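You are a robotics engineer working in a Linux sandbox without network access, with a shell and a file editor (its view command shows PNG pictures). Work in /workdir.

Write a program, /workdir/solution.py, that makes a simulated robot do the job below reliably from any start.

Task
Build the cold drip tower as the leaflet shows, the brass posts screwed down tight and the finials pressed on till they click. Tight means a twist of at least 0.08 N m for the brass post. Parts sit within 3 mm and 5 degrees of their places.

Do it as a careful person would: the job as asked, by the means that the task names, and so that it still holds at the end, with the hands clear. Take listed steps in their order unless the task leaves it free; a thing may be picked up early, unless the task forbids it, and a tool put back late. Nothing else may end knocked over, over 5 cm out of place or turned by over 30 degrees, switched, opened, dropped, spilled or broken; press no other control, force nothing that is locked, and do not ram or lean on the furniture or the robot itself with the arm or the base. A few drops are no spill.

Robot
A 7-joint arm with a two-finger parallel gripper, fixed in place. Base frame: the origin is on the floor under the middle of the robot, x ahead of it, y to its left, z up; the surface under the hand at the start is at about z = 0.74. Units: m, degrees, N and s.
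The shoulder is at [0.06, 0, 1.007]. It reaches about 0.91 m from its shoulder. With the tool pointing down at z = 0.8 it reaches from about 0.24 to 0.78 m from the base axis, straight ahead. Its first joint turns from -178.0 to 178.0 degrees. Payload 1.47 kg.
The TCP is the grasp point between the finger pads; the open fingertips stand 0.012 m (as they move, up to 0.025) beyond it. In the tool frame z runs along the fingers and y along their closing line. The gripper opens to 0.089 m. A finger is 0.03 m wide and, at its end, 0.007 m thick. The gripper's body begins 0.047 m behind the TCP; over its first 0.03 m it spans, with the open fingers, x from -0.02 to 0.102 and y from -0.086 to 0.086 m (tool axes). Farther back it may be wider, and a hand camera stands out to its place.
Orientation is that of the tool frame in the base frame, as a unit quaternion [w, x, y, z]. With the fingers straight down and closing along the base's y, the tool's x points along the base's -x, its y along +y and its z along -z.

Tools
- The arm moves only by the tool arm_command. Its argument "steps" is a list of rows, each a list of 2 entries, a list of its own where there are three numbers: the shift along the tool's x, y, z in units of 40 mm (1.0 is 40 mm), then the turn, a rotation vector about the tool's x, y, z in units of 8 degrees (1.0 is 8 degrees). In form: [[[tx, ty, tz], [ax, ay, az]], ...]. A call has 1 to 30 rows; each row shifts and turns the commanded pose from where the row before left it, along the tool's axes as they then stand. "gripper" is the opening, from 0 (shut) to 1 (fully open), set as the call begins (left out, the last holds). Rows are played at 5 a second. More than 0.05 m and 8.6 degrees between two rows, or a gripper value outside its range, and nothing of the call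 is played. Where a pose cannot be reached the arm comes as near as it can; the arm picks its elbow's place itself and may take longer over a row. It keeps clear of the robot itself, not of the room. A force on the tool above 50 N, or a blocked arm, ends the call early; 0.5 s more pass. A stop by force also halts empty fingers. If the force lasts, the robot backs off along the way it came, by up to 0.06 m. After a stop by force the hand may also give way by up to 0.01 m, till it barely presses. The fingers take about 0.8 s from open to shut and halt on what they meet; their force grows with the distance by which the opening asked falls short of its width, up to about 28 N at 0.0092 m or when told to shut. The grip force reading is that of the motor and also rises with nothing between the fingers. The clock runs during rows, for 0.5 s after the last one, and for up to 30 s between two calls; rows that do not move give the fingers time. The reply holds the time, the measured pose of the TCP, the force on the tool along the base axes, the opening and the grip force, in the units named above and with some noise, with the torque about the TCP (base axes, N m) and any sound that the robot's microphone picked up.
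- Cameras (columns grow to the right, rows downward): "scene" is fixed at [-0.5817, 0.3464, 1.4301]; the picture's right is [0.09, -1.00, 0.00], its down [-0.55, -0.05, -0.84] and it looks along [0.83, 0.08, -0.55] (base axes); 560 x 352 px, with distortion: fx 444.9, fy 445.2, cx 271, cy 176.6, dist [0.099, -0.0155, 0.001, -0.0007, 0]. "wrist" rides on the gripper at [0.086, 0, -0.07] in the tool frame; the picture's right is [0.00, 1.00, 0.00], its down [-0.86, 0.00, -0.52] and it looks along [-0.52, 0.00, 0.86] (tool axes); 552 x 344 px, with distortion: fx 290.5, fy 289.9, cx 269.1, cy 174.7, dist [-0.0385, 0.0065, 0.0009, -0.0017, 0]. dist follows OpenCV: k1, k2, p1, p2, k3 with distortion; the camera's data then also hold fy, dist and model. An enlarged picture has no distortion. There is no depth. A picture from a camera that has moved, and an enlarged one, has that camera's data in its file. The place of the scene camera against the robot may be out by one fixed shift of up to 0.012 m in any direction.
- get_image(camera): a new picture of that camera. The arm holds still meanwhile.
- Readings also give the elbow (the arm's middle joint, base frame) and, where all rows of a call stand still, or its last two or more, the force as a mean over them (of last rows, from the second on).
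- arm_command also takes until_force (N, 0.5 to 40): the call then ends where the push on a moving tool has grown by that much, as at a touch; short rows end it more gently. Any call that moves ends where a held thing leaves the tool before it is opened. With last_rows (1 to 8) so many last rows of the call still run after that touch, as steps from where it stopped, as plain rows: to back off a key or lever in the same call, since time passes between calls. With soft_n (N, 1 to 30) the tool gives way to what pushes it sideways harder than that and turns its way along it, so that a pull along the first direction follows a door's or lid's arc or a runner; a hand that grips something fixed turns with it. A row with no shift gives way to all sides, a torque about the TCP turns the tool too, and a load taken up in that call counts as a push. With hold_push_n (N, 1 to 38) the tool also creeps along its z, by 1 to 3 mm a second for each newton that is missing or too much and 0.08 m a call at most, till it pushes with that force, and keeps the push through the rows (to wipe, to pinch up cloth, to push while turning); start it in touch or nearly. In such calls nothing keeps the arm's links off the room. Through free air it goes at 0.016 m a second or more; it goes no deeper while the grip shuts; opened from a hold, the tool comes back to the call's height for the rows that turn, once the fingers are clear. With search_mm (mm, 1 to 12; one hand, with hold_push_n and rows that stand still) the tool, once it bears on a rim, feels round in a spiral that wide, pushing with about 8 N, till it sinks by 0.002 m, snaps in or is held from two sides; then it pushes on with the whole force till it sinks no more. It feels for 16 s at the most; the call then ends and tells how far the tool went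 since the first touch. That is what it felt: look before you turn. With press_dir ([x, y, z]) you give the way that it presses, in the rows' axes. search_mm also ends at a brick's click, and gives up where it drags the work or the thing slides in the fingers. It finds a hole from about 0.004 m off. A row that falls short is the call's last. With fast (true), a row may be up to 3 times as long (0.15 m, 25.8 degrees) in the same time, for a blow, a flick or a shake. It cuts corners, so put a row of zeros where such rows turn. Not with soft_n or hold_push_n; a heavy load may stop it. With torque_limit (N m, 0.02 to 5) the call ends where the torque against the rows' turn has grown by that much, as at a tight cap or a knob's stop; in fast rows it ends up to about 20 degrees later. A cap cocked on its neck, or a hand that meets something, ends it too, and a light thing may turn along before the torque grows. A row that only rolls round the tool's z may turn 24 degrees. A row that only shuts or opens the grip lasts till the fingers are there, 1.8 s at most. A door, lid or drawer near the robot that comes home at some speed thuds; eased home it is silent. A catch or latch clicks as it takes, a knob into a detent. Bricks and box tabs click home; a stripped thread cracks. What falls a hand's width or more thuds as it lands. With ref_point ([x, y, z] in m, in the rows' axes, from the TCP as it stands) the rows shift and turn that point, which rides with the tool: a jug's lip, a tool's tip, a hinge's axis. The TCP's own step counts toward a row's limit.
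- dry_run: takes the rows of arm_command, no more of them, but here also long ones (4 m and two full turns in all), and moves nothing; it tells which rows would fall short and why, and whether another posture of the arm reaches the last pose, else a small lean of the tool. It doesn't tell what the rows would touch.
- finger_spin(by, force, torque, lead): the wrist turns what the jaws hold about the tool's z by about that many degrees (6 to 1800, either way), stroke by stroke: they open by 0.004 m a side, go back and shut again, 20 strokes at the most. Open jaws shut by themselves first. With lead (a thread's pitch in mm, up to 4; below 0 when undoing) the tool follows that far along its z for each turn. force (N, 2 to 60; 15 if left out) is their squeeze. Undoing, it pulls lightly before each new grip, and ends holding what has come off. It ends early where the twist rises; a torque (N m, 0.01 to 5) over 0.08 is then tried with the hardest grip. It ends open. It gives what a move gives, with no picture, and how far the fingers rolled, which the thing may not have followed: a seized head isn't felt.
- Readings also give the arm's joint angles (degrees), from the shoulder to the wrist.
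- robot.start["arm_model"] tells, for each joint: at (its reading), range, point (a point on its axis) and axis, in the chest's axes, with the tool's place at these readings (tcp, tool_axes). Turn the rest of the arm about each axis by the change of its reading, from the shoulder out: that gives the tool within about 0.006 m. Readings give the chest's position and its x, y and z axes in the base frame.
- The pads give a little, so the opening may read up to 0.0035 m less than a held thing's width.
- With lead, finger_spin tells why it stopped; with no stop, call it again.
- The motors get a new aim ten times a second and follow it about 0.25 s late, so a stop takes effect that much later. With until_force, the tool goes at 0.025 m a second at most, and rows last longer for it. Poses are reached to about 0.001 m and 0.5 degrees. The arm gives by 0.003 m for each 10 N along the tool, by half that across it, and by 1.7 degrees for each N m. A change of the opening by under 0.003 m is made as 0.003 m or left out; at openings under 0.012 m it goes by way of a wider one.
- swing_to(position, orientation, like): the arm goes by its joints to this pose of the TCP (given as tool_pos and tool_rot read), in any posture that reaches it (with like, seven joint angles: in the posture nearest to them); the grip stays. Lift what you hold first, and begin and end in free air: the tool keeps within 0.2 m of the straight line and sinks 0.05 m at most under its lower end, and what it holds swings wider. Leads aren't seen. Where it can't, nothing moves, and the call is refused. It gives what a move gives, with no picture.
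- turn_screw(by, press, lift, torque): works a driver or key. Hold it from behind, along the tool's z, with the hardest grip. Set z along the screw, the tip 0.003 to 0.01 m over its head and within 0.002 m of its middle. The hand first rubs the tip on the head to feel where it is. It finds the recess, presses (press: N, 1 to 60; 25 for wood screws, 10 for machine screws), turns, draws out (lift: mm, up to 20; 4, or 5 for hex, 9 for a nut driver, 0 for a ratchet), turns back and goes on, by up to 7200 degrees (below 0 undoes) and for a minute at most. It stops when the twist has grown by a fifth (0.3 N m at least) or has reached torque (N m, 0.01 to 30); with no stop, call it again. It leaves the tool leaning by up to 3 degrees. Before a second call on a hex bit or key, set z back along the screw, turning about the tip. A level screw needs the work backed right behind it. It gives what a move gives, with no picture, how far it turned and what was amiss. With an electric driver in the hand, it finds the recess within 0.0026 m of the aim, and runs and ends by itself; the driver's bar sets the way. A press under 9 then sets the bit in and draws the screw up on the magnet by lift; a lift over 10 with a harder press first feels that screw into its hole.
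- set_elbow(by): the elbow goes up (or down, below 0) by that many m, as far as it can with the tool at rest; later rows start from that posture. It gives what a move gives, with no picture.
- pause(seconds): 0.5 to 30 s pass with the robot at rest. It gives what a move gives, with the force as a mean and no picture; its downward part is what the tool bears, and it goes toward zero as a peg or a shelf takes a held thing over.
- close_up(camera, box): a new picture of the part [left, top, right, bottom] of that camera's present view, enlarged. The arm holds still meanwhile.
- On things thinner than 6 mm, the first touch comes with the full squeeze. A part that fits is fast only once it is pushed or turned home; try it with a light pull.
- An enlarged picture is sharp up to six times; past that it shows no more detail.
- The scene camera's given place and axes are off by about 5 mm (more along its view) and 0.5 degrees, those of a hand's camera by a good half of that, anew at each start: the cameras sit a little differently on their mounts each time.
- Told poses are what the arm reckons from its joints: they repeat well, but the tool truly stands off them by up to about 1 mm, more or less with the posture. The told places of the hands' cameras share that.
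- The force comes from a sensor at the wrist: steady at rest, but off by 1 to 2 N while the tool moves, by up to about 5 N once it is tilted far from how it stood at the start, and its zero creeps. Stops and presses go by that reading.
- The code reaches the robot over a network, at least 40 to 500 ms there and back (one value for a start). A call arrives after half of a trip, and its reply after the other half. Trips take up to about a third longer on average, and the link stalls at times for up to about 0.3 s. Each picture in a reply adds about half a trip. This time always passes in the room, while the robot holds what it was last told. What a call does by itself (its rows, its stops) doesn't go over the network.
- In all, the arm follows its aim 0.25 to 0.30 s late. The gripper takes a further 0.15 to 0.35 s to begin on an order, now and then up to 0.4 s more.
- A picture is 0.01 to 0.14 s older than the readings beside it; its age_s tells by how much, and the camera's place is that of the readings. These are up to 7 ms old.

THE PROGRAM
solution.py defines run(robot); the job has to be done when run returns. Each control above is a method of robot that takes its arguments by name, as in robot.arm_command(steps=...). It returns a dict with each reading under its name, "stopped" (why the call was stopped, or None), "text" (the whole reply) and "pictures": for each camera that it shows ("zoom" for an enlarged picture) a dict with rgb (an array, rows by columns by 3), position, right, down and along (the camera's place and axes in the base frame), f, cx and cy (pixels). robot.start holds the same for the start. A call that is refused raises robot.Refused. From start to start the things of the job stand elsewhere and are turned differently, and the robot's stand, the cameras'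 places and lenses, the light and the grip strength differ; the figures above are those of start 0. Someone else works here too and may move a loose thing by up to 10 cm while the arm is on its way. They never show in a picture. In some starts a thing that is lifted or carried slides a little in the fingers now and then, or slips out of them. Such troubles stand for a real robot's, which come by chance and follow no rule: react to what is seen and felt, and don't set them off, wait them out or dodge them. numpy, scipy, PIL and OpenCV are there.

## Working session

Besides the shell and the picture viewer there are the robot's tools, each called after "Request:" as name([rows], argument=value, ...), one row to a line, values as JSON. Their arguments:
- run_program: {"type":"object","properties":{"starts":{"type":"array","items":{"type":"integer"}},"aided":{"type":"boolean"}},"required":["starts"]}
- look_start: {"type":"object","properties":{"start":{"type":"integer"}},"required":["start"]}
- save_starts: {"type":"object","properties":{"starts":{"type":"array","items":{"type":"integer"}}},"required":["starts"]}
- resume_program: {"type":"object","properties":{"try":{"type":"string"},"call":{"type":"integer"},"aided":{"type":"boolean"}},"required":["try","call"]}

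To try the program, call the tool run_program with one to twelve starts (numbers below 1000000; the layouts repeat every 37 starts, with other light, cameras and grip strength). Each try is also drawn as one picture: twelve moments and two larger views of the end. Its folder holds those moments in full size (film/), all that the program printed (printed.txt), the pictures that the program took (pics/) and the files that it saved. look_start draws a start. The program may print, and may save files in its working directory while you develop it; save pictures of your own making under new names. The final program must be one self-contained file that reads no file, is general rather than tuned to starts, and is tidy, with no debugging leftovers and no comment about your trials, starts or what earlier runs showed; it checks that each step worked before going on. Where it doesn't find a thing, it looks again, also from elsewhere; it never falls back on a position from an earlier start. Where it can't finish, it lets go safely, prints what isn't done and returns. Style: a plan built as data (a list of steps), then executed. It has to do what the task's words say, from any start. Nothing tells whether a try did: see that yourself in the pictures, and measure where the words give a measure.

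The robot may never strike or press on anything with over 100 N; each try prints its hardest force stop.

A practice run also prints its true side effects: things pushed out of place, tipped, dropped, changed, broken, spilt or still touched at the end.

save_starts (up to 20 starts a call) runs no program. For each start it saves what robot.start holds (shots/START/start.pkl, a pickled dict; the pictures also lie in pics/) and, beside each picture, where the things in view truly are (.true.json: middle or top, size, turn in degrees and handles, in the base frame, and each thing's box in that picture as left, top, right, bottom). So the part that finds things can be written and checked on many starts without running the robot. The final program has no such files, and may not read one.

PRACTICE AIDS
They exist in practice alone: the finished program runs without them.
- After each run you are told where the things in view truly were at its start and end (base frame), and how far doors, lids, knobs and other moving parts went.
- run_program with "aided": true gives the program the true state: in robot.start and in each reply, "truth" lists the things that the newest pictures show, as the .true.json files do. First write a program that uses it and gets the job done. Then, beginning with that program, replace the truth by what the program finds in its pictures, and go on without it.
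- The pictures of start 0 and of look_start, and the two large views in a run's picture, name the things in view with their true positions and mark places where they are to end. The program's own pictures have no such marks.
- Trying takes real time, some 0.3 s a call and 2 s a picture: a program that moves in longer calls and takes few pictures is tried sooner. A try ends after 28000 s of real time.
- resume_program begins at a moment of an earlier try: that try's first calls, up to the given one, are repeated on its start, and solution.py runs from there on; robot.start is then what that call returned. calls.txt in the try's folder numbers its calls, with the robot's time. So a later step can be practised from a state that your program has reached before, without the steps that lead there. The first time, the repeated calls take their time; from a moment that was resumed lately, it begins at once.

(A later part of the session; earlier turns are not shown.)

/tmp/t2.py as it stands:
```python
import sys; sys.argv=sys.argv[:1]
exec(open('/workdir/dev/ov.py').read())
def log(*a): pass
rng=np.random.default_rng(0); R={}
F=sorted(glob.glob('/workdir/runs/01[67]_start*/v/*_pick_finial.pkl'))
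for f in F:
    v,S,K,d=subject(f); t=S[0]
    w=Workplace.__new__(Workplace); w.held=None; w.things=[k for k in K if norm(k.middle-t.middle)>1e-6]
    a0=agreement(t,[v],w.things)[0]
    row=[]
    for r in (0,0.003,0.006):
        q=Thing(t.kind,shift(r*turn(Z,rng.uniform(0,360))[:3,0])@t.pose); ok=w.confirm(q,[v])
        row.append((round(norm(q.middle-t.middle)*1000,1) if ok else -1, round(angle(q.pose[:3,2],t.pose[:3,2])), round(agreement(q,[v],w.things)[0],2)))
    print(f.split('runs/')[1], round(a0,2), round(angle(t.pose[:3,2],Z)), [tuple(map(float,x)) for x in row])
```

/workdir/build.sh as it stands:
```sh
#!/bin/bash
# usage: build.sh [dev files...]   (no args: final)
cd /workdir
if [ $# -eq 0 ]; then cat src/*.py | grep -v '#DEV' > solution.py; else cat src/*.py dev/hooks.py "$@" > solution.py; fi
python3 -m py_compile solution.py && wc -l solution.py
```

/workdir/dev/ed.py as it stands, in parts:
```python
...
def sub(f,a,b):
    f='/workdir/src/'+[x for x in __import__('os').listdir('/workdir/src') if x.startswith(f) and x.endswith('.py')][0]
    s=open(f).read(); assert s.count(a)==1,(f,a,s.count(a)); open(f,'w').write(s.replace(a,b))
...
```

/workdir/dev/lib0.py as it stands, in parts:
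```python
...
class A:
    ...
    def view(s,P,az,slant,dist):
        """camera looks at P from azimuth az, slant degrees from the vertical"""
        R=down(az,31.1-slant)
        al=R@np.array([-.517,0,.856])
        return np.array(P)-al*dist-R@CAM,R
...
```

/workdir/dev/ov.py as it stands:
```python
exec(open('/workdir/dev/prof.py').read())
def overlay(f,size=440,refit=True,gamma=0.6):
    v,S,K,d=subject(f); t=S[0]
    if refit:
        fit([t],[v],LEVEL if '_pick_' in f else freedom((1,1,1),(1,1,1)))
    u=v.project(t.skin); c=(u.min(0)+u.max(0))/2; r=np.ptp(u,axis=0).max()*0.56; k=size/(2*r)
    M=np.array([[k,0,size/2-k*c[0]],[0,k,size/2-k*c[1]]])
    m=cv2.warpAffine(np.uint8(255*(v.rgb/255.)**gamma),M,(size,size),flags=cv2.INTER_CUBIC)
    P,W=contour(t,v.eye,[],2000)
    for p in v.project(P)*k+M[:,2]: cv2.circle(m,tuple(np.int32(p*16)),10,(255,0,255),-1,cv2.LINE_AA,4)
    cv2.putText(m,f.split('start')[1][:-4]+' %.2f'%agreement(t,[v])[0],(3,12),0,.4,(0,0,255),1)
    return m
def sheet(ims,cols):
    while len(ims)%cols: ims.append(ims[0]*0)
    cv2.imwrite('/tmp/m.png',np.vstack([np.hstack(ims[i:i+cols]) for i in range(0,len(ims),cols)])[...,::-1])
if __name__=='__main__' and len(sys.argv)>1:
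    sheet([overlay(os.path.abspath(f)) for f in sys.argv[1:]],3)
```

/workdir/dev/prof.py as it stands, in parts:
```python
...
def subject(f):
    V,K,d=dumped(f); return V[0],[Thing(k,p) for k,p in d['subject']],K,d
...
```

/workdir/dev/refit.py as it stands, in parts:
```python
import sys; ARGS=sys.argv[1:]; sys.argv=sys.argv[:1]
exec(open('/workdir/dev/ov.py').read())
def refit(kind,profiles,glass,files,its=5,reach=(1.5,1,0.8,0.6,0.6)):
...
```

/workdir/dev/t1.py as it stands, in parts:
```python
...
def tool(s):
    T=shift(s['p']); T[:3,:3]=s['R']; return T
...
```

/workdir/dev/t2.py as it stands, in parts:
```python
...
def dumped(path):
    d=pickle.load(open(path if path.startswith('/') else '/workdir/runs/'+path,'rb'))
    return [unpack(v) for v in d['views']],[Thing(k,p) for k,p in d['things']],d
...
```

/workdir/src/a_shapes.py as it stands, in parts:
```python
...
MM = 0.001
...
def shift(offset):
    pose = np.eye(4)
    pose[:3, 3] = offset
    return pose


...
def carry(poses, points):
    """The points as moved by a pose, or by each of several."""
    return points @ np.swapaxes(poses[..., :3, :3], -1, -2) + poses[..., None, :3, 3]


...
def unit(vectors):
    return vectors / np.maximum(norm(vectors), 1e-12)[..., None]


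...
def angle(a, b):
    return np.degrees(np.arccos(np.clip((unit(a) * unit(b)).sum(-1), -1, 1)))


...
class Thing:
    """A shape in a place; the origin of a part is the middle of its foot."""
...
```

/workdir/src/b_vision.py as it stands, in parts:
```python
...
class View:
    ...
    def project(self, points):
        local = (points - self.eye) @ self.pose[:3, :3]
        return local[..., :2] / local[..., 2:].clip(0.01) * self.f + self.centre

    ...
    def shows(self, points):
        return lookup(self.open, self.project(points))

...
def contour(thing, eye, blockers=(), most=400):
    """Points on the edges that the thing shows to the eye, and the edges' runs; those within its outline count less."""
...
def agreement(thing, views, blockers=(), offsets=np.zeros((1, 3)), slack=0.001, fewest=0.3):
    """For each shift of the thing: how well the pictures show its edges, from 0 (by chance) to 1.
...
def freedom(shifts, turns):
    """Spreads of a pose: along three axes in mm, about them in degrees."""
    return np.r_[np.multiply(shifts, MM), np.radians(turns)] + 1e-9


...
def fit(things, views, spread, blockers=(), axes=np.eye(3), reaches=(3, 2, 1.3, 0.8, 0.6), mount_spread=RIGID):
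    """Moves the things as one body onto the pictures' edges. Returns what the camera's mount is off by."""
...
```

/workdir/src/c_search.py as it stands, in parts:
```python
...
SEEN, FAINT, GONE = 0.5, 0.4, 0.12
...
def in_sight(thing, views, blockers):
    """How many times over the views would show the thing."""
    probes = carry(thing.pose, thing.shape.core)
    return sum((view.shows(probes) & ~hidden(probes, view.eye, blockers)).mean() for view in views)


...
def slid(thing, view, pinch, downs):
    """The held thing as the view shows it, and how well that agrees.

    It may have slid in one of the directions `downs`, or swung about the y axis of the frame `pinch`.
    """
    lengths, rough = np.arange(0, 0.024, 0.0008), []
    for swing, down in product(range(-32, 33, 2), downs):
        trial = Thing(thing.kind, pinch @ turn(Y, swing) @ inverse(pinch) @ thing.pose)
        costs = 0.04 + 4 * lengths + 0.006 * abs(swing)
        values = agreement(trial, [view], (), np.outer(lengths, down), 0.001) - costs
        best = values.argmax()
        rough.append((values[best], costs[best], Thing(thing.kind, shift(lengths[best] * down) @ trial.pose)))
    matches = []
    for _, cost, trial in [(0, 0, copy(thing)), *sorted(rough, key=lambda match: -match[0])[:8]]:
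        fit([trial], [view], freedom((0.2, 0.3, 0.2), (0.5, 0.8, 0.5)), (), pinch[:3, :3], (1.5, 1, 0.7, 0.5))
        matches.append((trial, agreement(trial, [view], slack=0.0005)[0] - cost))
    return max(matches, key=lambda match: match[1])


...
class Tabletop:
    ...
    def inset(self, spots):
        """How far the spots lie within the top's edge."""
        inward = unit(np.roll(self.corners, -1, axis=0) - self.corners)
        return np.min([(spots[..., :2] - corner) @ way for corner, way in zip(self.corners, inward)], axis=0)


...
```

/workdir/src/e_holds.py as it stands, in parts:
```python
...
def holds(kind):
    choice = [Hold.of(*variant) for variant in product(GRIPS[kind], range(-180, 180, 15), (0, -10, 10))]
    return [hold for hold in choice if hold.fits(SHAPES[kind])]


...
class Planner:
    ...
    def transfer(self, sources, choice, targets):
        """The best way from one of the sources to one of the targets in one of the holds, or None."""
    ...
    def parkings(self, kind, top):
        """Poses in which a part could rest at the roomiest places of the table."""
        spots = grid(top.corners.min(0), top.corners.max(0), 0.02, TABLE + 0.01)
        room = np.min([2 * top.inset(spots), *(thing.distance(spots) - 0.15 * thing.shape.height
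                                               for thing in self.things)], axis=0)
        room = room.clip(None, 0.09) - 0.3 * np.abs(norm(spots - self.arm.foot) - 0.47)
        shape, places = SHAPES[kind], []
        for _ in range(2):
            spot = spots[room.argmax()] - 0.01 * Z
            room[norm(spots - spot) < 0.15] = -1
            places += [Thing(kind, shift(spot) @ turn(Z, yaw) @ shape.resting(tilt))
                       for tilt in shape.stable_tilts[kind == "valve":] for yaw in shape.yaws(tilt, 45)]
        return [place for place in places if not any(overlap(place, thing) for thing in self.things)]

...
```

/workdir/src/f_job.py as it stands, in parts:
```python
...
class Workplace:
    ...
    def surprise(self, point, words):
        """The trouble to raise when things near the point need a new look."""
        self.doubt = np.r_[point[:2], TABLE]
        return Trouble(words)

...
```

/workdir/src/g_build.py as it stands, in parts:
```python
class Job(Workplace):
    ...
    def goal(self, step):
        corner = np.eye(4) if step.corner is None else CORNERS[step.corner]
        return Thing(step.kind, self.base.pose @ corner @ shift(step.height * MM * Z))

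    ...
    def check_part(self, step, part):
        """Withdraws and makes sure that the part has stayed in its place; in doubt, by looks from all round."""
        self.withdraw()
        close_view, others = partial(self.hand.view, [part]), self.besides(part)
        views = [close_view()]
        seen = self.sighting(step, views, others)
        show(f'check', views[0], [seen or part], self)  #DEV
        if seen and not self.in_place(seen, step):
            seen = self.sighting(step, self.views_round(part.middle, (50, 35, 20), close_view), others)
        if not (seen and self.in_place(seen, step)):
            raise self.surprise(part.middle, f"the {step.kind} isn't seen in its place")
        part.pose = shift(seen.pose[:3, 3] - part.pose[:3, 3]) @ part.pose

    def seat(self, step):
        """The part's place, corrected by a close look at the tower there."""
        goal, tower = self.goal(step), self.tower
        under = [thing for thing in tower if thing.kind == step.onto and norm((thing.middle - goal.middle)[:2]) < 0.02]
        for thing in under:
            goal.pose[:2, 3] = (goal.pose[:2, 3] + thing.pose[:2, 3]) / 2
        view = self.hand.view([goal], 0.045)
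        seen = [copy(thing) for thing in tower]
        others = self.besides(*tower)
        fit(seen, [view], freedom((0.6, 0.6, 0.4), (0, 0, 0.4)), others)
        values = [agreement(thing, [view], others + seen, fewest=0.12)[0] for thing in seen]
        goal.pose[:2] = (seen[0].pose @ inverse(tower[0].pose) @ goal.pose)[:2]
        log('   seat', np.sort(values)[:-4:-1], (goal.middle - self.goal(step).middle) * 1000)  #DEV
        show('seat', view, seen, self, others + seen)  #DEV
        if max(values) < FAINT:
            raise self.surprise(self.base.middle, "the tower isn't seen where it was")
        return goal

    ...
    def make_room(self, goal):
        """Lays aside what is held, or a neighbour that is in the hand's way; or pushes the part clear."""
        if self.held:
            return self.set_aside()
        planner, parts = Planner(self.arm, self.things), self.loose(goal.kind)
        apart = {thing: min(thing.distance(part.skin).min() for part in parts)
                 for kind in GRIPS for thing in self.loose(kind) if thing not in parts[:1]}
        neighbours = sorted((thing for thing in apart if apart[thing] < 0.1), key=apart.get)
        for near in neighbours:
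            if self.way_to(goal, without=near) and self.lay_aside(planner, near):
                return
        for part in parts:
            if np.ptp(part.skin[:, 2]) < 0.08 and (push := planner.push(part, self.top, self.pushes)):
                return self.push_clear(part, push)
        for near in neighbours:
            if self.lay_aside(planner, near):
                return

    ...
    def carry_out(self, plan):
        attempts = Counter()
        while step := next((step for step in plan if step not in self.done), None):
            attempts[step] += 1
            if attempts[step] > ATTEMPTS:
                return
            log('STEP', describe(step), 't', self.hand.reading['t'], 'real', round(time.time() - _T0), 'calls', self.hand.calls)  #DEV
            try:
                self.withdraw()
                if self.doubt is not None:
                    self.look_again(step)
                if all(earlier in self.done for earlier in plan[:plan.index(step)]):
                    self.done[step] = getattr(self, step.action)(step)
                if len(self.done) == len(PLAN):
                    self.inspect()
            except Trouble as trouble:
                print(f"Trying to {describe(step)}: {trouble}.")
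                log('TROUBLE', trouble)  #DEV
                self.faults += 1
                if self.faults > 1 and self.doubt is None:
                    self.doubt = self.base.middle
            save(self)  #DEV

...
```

View /tmp/m.png

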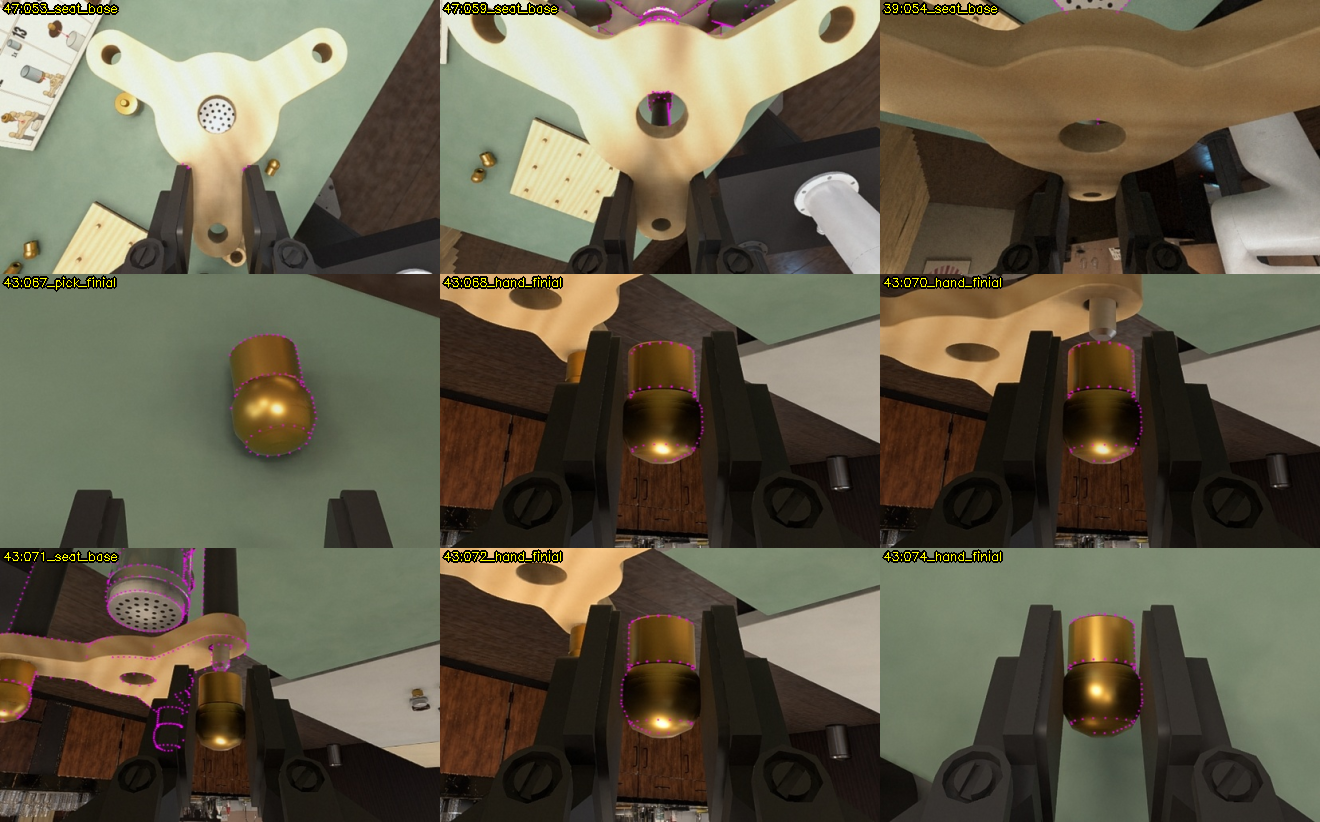

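```bash
cd /workdir; cat dev/prof.py | head -30; cat src/b_vision.py
```

```text
exec(open('/workdir/dev/t2.py').read())
import glob
def subject(f):
    V,K,d=dumped(f); return V[0],[Thing(k,p) for k,p in d['subject']],K,d
def unwrap(view,t,R=16,z0=-5,z1=34,k=14):
    """picture laid on the plane through the axis, square to the eye"""
    a=t.pose[:3,2]; o=t.pose[:3,3]; s=unit(np.cross(a,view.eye-o))
    r,z=np.meshgrid(np.arange(-R,R,1/k),np.arange(z1,z0,-1/k))
    m=cv2.remap(view.rgb,np.float32(view.project(o+r[...,None]*MM*s+z[...,None]*MM*a)),None,cv2.INTER_CUBIC)
    for x in range(-R//5*5,R,5):
        for y in range(z0//5*5,z1,5): cv2.circle(m,(int((x+R)*k),int((z1-y)*k)),1,(0,255,0) if x and y else (255,0,0),-1)
    return m


# ---------------------------------------------------------------- the hand

FINGER = np.array([(0, 0), (8, 0), (8, -19), (13, -19), (14, -36), (24, -40), (34, -55), (34, -75), (0, -75)]) * MM
FINGER_HALF_WIDTH = 0.016
WIDEST = 0.089


def fingertip(opening):
    """How far the fingertips stand beyond the TCP: they swing on links of 55 mm."""
    return np.sqrt(0.055 ** 2 - (opening / 2 - 0.0089) ** 2) - 0.0294


def finger_sections(opening, outline, count):
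    """Sections through both fingers, in the tool frame."""
    y, z = (outline + [opening / 2, fingertip(opening)]).T
    return np.array([np.column_stack([x + 0 * y, side * y, z]) for side in (-1, 1)
                     for x in np.linspace(-FINGER_HALF_WIDTH, FINGER_HALF_WIDTH, count)])


# ---------------------------------------------------------------- pictures

class View:
    """An undistorted picture of the wrist camera; `mount` corrects the camera's told place."""

    def __init__(self, picture, tool, opening, mount):
        self.rgb = np.uint8(picture["rgb"])
        self.f, self.centre = picture["f"], np.array([picture["cx"], picture["cy"]])
        self.told, self.mount = camera_pose(picture), mount
        self.pose = self.told @ mount
        self.fields = {}
        blocked = np.ones(self.rgb.shape[:2], np.uint8)
        blocked[3:-3, 3:-3] = 0
        grown = FINGER + 0.001 * np.sign(FINGER - [0.004, -0.01])
        for section in carry(tool, finger_sections(opening, grown, 17)):
            cv2.fillPoly(blocked, [np.int32(self.project(section))], 1)
        self.open = cv2.dilate(blocked, np.ones((5, 5))) == 0

    @property
    def eye(self):
        return self.pose[:3, 3]

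    def project(self, points):
        local = (points - self.eye) @ self.pose[:3, :3]
        return local[..., :2] / local[..., 2:].clip(0.01) * self.f + self.centre

    def across(self, points, ways):
        """Vectors in the picture, square to the edges that run through these points and as long as they look."""
        return (self.project(points + MM * ways) - self.project(points))[:, ::-1] * [1, -1]

    def pixel_size(self, point):
        return max(0.01, (point - self.eye) @ self.pose[:3, 2]) / self.f

    def shows(self, points):
        return lookup(self.open, self.project(points))

    def edge_field(self, scale):
        """Per pixel: the doubled direction of its edge, as long as the edge is clear, and whether it is in sight."""
        if scale not in self.fields:
            small = cv2.resize(np.float32(self.rgb), None, fx=1 / scale, fy=1 / scale, interpolation=cv2.INTER_AREA)
            small = cv2.GaussianBlur(np.sqrt(small + 20), (0, 0), 0.7)
            small -= 0.6 * small.mean(2, keepdims=True)
            gx, gy = (cv2.Sobel(small, -1, *order, scale=0.125) for order in ((1, 0), (0, 1)))
            xx, yy, xy = (cv2.GaussianBlur((a * b).sum(2), (0, 0), 0.7) for a, b in ((gx, gx), (gy, gy), (gx, gy)))
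            energy = xx + yy + 4 * np.percentile(xx + yy, 30) + 0.0015
            sight = cv2.resize(np.float32(self.open), small.shape[1::-1], interpolation=cv2.INTER_AREA) > 0.99
            self.fields[scale] = np.int8(np.round(100 * np.dstack([xx - yy, 2 * xy, energy]) * (sight / energy)[..., None]))
        return self.fields[scale]

    def without(self, things):
        """The same view with the pixels of these things out of sight."""
        view, free = copy(self), np.uint8(self.open)
        for thing in things:
            if self.shows(thing.skin).any():
                cv2.fillConvexPoly(free, cv2.convexHull(np.int32(self.project(thing.skin) + 0.5)), 0)
        view.open = cv2.erode(free, np.ones((3, 3))) > 0
        return view

    @cached_property
    def soft(self):
        """The picture at half its size."""
        return cv2.pyrDown(self.rgb)


def colour(rgb):
    """The logarithms of green over red, of green over blue, and of green."""
    logs = np.log(rgb + np.float32(4))
    return logs[..., 1:2] - logs[..., [0, 2, 1]] * np.float32([1, 1, 0])


def camera_pose(picture):
    pose = shift(picture["position"])
    pose[:3, :3] = Rotation.from_matrix(np.column_stack([picture[k] for k in ("right", "down", "along")])).as_matrix()
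    return pose


def lookup(image, pixels):
    column, row = ((pixels[..., i] + 0.5).astype(np.int32).clip(0, image.shape[1 - i] - 1) for i in (0, 1))
    return image[row, column]


def stitched(whole, tiles):
    """The whole picture at twice its size, with the detail of the enlarged tiles."""
    sharp = dict(whole, f=2 * whole["f"], cx=2 * whole["cx"], cy=2 * whole["cy"])
    size = 2 * np.array(whole["rgb"].shape[1::-1])

    def laid(picture, image):
        scale = sharp["f"] / picture["f"]
        onto = [[scale, 0, sharp["cx"] - scale * picture["cx"]], [0, scale, sharp["cy"] - scale * picture["cy"]]]
        return cv2.warpAffine(np.float32(image), np.array(onto), size, flags=cv2.INTER_CUBIC)

    coarse = laid(whole, whole["rgb"])
    total, weights = 0.01 * coarse, 0.01
    for tile in tiles:
        inner = np.pad(np.ones(np.array(tile["rgb"].shape[:2]) - 6, np.uint8), 3)
        weight = laid(tile, cv2.distanceTransform(inner, cv2.DIST_C, 3).clip(0, 30))[..., None].clip(0)
        detail = laid(tile, tile["rgb"])
        total = total + weight * detail * (coarse * weight).sum((0, 1)) / (detail * weight).sum((0, 1))
        weights = weights + weight
    return dict(sharp, rgb=(total / weights + 0.5).clip(0, 255))


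# ---------------------------------------------------------------- matching models to pictures

def hidden(points, eye, blockers):
    rays, behind = unit(eye - points), np.zeros(len(points), bool)
    for blocker in blockers:
        reach = blocker.shape.size / 2
        nearest = ((blocker.middle - points) * rays).sum(1)
        near = (norm(points + nearest[:, None] * rays - blocker.middle) < reach) & (nearest > -reach) & ~behind
        if near.any():
            steps = (nearest[near, None] + spaced(-reach, reach, max(0.0025, reach / 25))).clip(0)
            depths = blocker.distance(points[near, None] + steps[..., None] * rays[near, None], with_glass=False)
            behind[near] = depths.min(1) < -0.0001
    return behind


def contour(thing, eye, blockers=(), most=400):
    """Points on the edges that the thing shows to the eye, and the edges' runs; those within its outline count less."""
    shape, axes = thing.shape, thing.pose[:3, :3]
    toward = (eye - thing.pose[:3, 3]) @ axes - shape.points
    first, second = (np.einsum("ij,ij->i", normals, toward) > 0 for normals in shape.normals)
    drawn = spread_out(np.flatnonzero((first != second) | (shape.sharp & first)), most)
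    lifted = carry(thing.pose, shape.points[drawn] + 0.0006 * shape.outward[drawn])
    seen = ~hidden(lifted, eye, [thing, *(other for other in blockers if other is not thing)])
    drawn, lifted = drawn[seen], lifted[seen]
    inner = (first & second)[drawn] | hidden(lifted, 2 * lifted - eye, [thing])
    return carry(thing.pose, shape.points[drawn]), shape.ways[drawn] @ axes.T * np.where(inner, 0.25, 1)[:, None]


def agreement(thing, views, blockers=(), offsets=np.zeros((1, 3)), slack=0.001, fewest=0.3):
    """For each shift of the thing: how well the pictures show its edges, from 0 (by chance) to 1.

    With less of it in sight than `fewest` whole contours, the value falls off.
    """
    total, sight = np.zeros((2, len(offsets)))
    for view in views:
        if not view.shows(thing.skin[::10]).any():
            continue
        points, ways = contour(thing, view.eye, blockers, 400 if len(offsets) < 30 else 130)
        if len(points) < 8:
            continue
        across, pixels = view.across(points, ways), view.project(points + offsets[:, None])
        (nx, ny), weights = unit(across).T, norm(across) / norm(across).sum() * lookup(view.open, pixels)
        scale = 2 ** (round(2 * np.log2(max(1, slack / view.pixel_size(thing.middle)))) / 2)
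        doubled_x, doubled_y, clear = np.moveaxis(lookup(view.edge_field(scale), (pixels + 0.5) / scale - 0.5), -1, 0)
        total += (weights * (doubled_x * (nx * nx - ny * ny) + doubled_y * (2 * nx * ny))).sum(1) / 100
        sight += (weights * clear).sum(1) / 100
    return total / np.maximum(sight, fewest)


def nearest_edges(view, pixels, across, reach):
    """How far along `across` the likeliest edge lies from each pixel, and how clear it is."""
    steps = np.arange(-int(2 * reach) - 4, int(2 * reach) + 5) / 2
    line = np.float32(pixels[:, None] + steps[:, None] * across[:, None])
    side = np.float32(across[:, None, ::-1] * [1, -1])
    colours = np.mean([cv2.remap(view.rgb, line + k * side, None, cv2.INTER_CUBIC) for k in range(-2, 3)], axis=0)
    colours = cv2.GaussianBlur(colours, (5, 1), 1.0)
    slope = norm(colours[:, 2:] - colours[:, :-2])
    before, middle, after = slope[:, :-2], slope[:, 1:-1], slope[:, 2:]
    places = steps[2:-2] + (before - after) / np.minimum(before - 2 * middle + after, -1e-6) / 4
    clear = np.where((middle >= before) & (middle > after), middle ** 2 / (middle ** 2 + 50), 0)
    best = np.argmax(clear * np.exp(-2 * (places.clip(-99, 99) / reach) ** 2), axis=1)
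    rows = np.arange(len(best))
    return places[rows, best].clip(-reach, reach), clear[rows, best]


def screw(values):
    return shift(values[:3]) @ turn(np.degrees(values[3:]))


def freedom(shifts, turns):
    """Spreads of a pose: along three axes in mm, about them in degrees."""
    return np.r_[np.multiply(shifts, MM), np.radians(turns)] + 1e-9


RIGID = freedom((0, 0, 0), (0, 0, 0))


def fit(things, views, spread, blockers=(), axes=np.eye(3), reaches=(3, 2, 1.3, 0.8, 0.6), mount_spread=RIGID):
    """Moves the things as one body onto the pictures' edges. Returns what the camera's mount is off by."""
    spreads, moved, mount = np.r_[spread, mount_spread], np.zeros(12), np.eye(4)
    for reach in reaches:
        frame = shift(np.mean([thing.middle for thing in things], axis=0))
        frame[:3, :3] = axes
        slopes, gaps, weights = [np.zeros((0, 12))], [[]], [[]]
        for view, thing in product(views, things):
            points, ways = contour(thing, view.eye, [*blockers, *things])
            shown = view.shows(points)
            if shown.sum() < 5:
                continue
            points, across = points[shown], unit(view.across(points[shown], ways[shown]))
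            pixels, size = view.project(points), view.pixel_size(thing.middle)
            span = max(1.5, reach * MM / size)
            gap, clear = nearest_edges(view, pixels, across, span)
            normal = np.column_stack([across, -(across * (pixels - view.centre)).sum(1) / view.f])
            pull = normal @ view.pose[:3, :3].T * (view.f / ((points - view.eye) @ view.pose[:3, 2]))[:, None]
            slopes.append(np.hstack([pull @ axes, np.cross(points - frame[:3, 3], pull) @ axes,
                                     -pull @ view.pose[:3, :3], -np.cross(points - view.eye, pull) @ view.pose[:3, :3]]))
            gaps.append(gap)
            weights.append(clear / (1 + (2.5 * gap / span) ** 2) / (1 + (0.0008 / size) ** 2))
        slope, gap, weight = np.vstack(slopes) * spreads, np.concatenate(gaps), np.concatenate(weights)
        step = np.linalg.solve(slope.T * weight @ slope + np.eye(12), slope.T * weight @ gap - moved / spreads) * spreads
        moved += step
        for thing in things:
            thing.pose = frame @ screw(step[:6]) @ inverse(frame) @ thing.pose
        mount = mount @ screw(step[6:])
        for view in views:
            view.pose = view.pose @ screw(step[6:])
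    return mount
```

```bash
cd /workdir; cat > /tmp/b.py <<'E'
import sys; sys.argv=sys.argv[:1]
exec(open('/workdir/dev/ov.py').read())
ims=[]
for f in ['068','070','074','076']:
    p=glob.glob(f'/workdir/runs/024_start43/v/{f}_hand*.pkl')[0]
    v,S,K,d=subject(p); tool=d['tool']; nom=Thing(*d['held']); seen=S[0]
    ray=unit(nom.middle-v.eye)
    print(f,'tool frame shift',(seen.middle-nom.middle)@tool[:3,:3]*1000,'ray',ray@tool[:3,:3], 'seen mid in tool',(seen.middle-tool[:3,3])@tool[:3,:3]*1000)
    row=[]
    for s in range(-6,7,1):
        t=Thing('finial',shift(s*MM*ray)@seen.pose); fit([t],[v],freedom((.2,.3,.2),(.5,.8,.5)),(),tool[:3,:3],(1.5,1,.7,.5))
        row.append(round(agreement(t,[v],slack=0.0005)[0],2))
    print(np.array(row))
    u=v.project(seen.skin); c=(u.min(0)+u.max(0))/2; size=600; r=np.ptp(u,axis=0).max()*0.6; k=size/(2*r)
    M=np.array([[k,0,size/2-k*c[0]],[0,k,size/2-k*c[1]]])
    m=cv2.warpAffine(np.uint8(255*(v.rgb/255.)**.6),M,(size,size),flags=cv2.INTER_CUBIC)
    for t,col in ((nom,(0,255,0)),(seen,(255,0,255))):
        P,W=contour(t,v.eye,[],2000)
        for q in v.project(P)*k+M[:,2]: cv2.circle(m,tuple(np.int32(q*16)),14,col,-1,cv2.LINE_AA,4)
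    ims.append(m)
sheet([ims[0],ims[3]],2)
E
python3 /tmp/b.py
```

```text
068 tool frame shift [-4.6177 -0.0137  3.1734] ray [-0.6902  0.0054  0.7236] seen mid in tool [-12.3677  -0.0137  27.4511]
[0.77 0.78 0.76 0.83 0.81 0.79 0.76 0.74 0.69 0.64 0.62 0.6  0.59]
070 tool frame shift [-3.9722 -0.0563  2.6951] ray [-0.6923  0.004   0.7216] seen mid in tool [-11.7222  -0.0563  26.9728]
[0.76 0.78 0.78 0.85 0.85 0.83 0.82 0.78 0.75 0.73 0.66 0.62 0.61]
074 tool frame shift [-3.1296 -0.0158  2.3182] ray [-0.6903  0.0039  0.7235] seen mid in tool [-10.8796  -0.0158  26.5959]
[0.74 0.73 0.73 0.75 0.82 0.84 0.84 0.84 0.83 0.81 0.8  0.78 0.75]
076 tool frame shift [-0.0186 -0.1086 -0.0223] ray [-0.692   0.0039  0.7219] seen mid in tool [-7.7686 -0.1086 24.2554]
[0.74 0.77 0.79 0.79 0.8  0.79 0.79 0.78 0.79 0.78 0.74 0.73 0.7 ]
```

View /tmp/m.png

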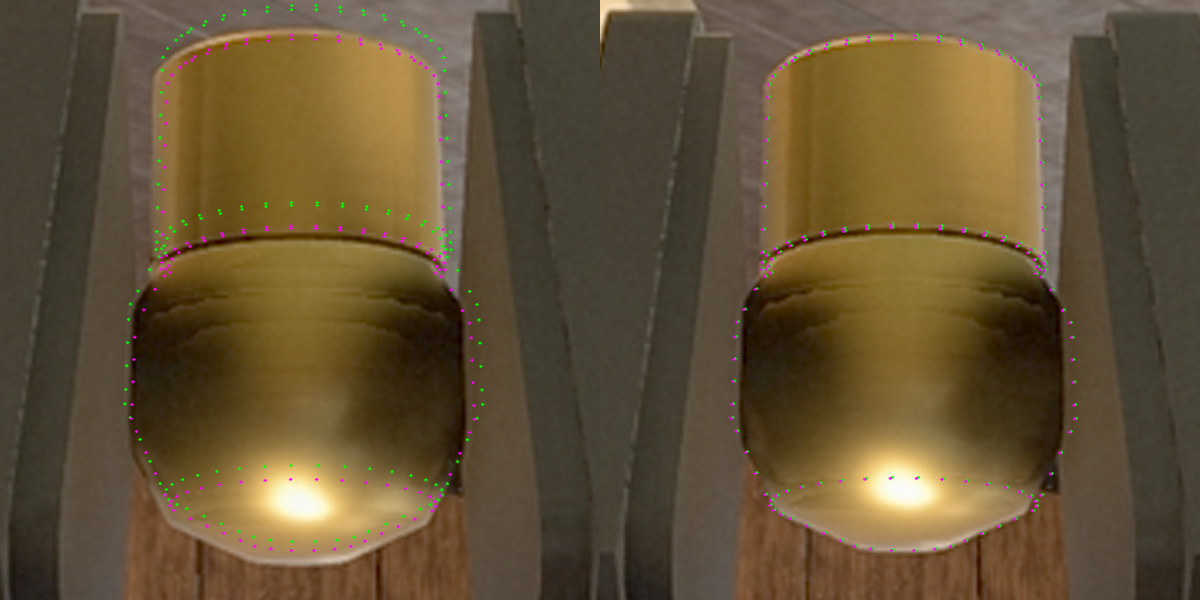

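```bash
cd /workdir; cp -r src /tmp/src_bak4; cat dev/ed.py; cat > /tmp/e.py <<'E'
exec(open('/workdir/dev/ed.py').read())
sub('c','''    matches = []
    for _, cost, trial in [(0, 0, copy(thing)), *sorted(rough, key=lambda match: -match[0])[:8]]:
''','''    matches, aside = [], 0.0015 * unit(np.cross(thing.middle - view.eye, pinch[:3, 1]))
    firm = [(0, 0.01 * abs(side), Thing(thing.kind, shift(side * aside) @ thing.pose)) for side in (0, -1, 1)]
    for _, cost, trial in firm + sorted(rough, key=lambda match: -match[0])[:8]:
''')
sub('c','''    It may have slid in one of the directions `downs`, or swung about the y axis of the frame `pinch`.
''','''    It may have been taken a little off, have slid in one of the directions `downs`, or have swung about the
    y axis of the frame `pinch`.
''')
sub('g','''        if max(values) < FAINT:
''','''        if max(values) < FAINT and any(in_sight(thing, [view], others + seen) > 0.2 for thing in seen):
''')
sub('e','[2 * top.inset(spots),','[1.4 * top.inset(spots),')
sub('g','''        part.pose = shift(seen.pose[:3, 3] - part.pose[:3, 3]) @ part.pose
''','''        part.pose[:3, 3] = seen.pose[:3, 3]
''')
sub('g','''                    self.done[step] = getattr(self, step.action)(step)
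''','''                    self.done[step] = part = getattr(self, step.action)(step)
                    part.pose[2, 3] = min(part.pose[2, 3], self.goal(step).pose[2, 3] + step.proud * MM)
''')
sub('g','''for part in parts)
                 for kind''','''for part in [*parts, goal])
                 for kind''')
sub('g','''                return
        for part in parts:
''','''                return
        if not planner.transfer([None], holds(goal.kind), [goal]):
            raise self.surprise(goal.middle, f"there is no room for the hand where the {goal.kind} goes")
        for part in parts:
''')
E
python3 /tmp/e.py; grep -n "part.pose\[:3, 3\] = " src/g_build.py
cat > /tmp/b.py <<'E'
import sys; sys.argv=sys.argv[:1]
exec(open('/workdir/dev/ov.py').read())
for p in ['024_start47/v/053','024_start47/v/055','024_start39/v/054','024_start39/v/056','024_start47/v/059','024_start39/v/060','024_start47/v/064']:
    v,S,K,d=subject(glob.glob(f'/workdir/runs/{p}_seat*.pkl')[0]); B=S+[Thing(*d['held'])]
    print(p,np.array([in_sight(t,[v],B) for t in S]).round(2), max(agreement(t,[v],B,fewest=.12)[0] for t in S))
for f in ['068','070','074','076']:
    v,S,K,d=subject(glob.glob(f'/workdir/runs/024_start43/v/{f}_hand*.pkl')[0]); tool=d['tool']; nom=Thing(*d['held'])
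    first=dumped(glob.glob('/workdir/runs/024_start43/v/067*.pkl')[0])[2]['tool']
    downs = -np.linspace(tool[2, :3], first[2, :3], 1 + int(angle(tool[2, :3], first[2, :3]) / 20))
    pinch=tool.copy(); pinch[:3,3]=carry(nom.pose,np.array([[0,0,.019]]))[0]
    s,val=slid(nom,v,pinch,unit(downs * (X + Z)) @ tool[:3, :3].T); print(f,val,(s.middle-nom.middle)@tool[:3,:3]*1000)
E
python3 /tmp/b.py
```

```text
import re
def sub(f,a,b):
    f='/workdir/src/'+[x for x in __import__('os').listdir('/workdir/src') if x.startswith(f) and x.endswith('.py')][0]
    s=open(f).read(); assert s.count(a)==1,(f,a,s.count(a)); open(f,'w').write(s.replace(a,b))
def between(f,a,b,new):
    """replace from the start of a up to (not including) b"""
    f='/workdir/src/'+[x for x in __import__('os').listdir('/workdir/src') if x.startswith(f) and x.endswith('.py')][0]
    s=open(f).read(); assert s.count(a)==1,(f,a,s.count(a)); i=s.index(a); j=s.index(b,i+1) if b else len(s); open(f,'w').write(s[:i]+new+s[j:])
45:        part.pose[:3, 3] = seen.pose[:3, 3]
024_start47/v/053 [0. 0. 0. 0. 0. 0. 0. 0. 0. 0. 0. 0.] 0.0
024_start47/v/055 [0. 0. 0. 0. 0. 0. 0. 0. 0. 0. 0. 0.] 0.0
024_start39/v/054 [0. 0. 0. 0. 0. 0. 0. 0. 0. 0. 0. 0.] 0.32095258171324514
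024_start39/v/056 [0. 0. 0. 0. 0. 0. 0. 0. 0. 0. 0. 0.] 0.3467623709339125
024_start47/v/059 [0. 0. 0. 0. 0. 0. 0. 0. 0. 0. 0. 0.] 0.9284412732539384
024_start39/v/060 [0. 0. 0. 0. 0. 0. 0. 0. 0. 0. 0. 0.] 0.858784088111735
024_start47/v/064 [0. 0. 0. 0. 0. 0. 0. 0. 0. 0. 0. 0. 0.] 0.6382612154983542
068 0.7658054327320145 [-1.0722 -0.1296 -1.0018]
070 0.7610271914714926 [-0.9792 -0.0101 -0.9328]
074 0.7597452536973499 [-3.1296 -0.0158  2.3182]
076 0.7831494686653944 [-0.0186 -0.1086 -0.0223]
```

```bash
cd /workdir; cat > /tmp/e.py <<'E'
exec(open('/workdir/dev/ed.py').read())
sub('g','any(in_sight(thing, [view], others + seen) > 0.2 for thing in seen)','any(in_sight(thing, [view], others) > 0.4 for thing in seen)')
E
python3 /tmp/e.py
cat > /tmp/b.py <<'E'
import sys; sys.argv=sys.argv[:1]
exec(open('/workdir/dev/ov.py').read())
for p in ['024_start47/v/053','024_start47/v/055','024_start39/v/054','024_start39/v/056','024_start47/v/059','024_start39/v/060','024_start47/v/064']:
    v,S,K,d=subject(glob.glob(f'/workdir/runs/{p}_seat*.pkl')[0]); B=[Thing(*d['held'])]
    print(p,np.array([in_sight(t,[v],B) for t in S]).round(2), max(agreement(t,[v],B+S,fewest=.12)[0] for t in S))
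E
python3 /tmp/b.py; ./build.sh dev/none.py; df -h /workdir | tail -1
```

```text
024_start47/v/053 [0.4  0.   0.   0.   0.67 0.32 0.44 0.56 0.44 0.   0.   0.  ] 0.0
024_start47/v/055 [0.4  0.   0.   0.   0.67 0.32 0.44 0.5  0.44 0.   0.   0.  ] 0.0
024_start39/v/054 [0.   0.05 0.   0.   0.   0.   0.   0.   0.   0.   0.   0.  ] 0.32095258171324514
024_start39/v/056 [0.   0.05 0.   0.   0.   0.   0.   0.   0.   0.   0.   0.  ] 0.3467623709339125
024_start47/v/059 [0.45 1.   0.58 1.   0.   0.42 0.   0.   0.   0.89 0.5  0.78] 0.9284412732539384
024_start39/v/060 [0.15 0.79 1.   1.   0.   0.32 0.   0.   0.   0.5  0.83 0.89] 0.858784088111735
024_start47/v/064 [0.   0.   0.   0.   0.   0.   0.   0.   0.   0.   0.   0.   0.28] 0.6382612154983542
1955 solution.py
/dev/vda        252G  6.1G   76G   8% /
```

```bash
cd /workdir; cat > /tmp/b.py <<'E'
import sys; sys.argv=sys.argv[:1]
exec(open('/workdir/dev/ov.py').read())
for p in ['024_start47/v/053','024_start47/v/055','024_start39/v/054','024_start39/v/056','024_start47/v/059','024_start39/v/060','024_start47/v/064','024_start47/v/049','024_start47/v/088','024_start47/v/092']:
    v,S,K,d=subject(glob.glob(f'/workdir/runs/{p}_seat*.pkl')[0]); B=[Thing(*d['held'])]+S
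    print(p,np.array([v.shows(contour(t,v.eye,B)[0]).sum() for t in S]), max(agreement(t,[v],B,fewest=.12)[0] for t in S),max(agreement(t,[v],B,fewest=.02)[0] for t in S))
E
python3 /tmp/b.py
```

```text
024_start47/v/053 [0 0 0 0 0 0 0 0 0 0 0 0] 0.0 0.0
024_start47/v/055 [0 0 0 0 0 0 0 0 0 0 0 0] 0.0 0.0
024_start39/v/054 [ 0  0  0  0  0  0  0  3 10  4  0  0] 0.32095258171324514 0.6580966515858615
024_start39/v/056 [ 0  0  0  0  0  0  0  4  9 10  0  0] 0.3467623709339125 0.5663117956813022
024_start47/v/059 [32  2  0  1  0 98 70 33 10 32 35 38] 0.9284412732539384 0.9284412732539384
024_start39/v/060 [25  0  2  2  0 98 38 19 14 26 33 28] 0.858784088111735 0.858784088111735
024_start47/v/064 [  0   0   0   0   0   0   0   0   0  28   0   0 101] 0.6382612154983542 0.6867160651549329
024_start47/v/049 [ 74   0   0  77  15 141 203 122 155  12 119] 0.9081902777150187 0.9387582474496936
024_start47/v/088 [ 87   0  21  24   8 119  70  43  19   0  26  44 171  64  86 121  34] 0.9393943587791086 0.9393943587791086
024_start47/v/092 [ 77   0  20  23   6 107  72  31  13   0  25  42 166  38  97 123  34 316] 0.931815876607077 0.931815876607077
```

```bash
cd /workdir; cat > /tmp/e.py <<'E'
exec(open('/workdir/dev/ed.py').read())
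sub('g','''        if max(values) < FAINT and any(in_sight(thing, [view], others) > 0.4 for thing in seen):
''','''        shown = sum(view.shows(contour(thing, view.eye, others + seen)[0]).sum() for thing in seen)
        if shown > 60 and max(values) < FAINT:
''')
sub('g','''"""The part's place, corrected by a close look at the tower there."""''','''"""The part's place, corrected by a close look at as much of the tower as the held part doesn't hide."""''')
E
python3 /tmp/e.py; ./build.sh dev/none.py
```

```text
1956 solution.py
```

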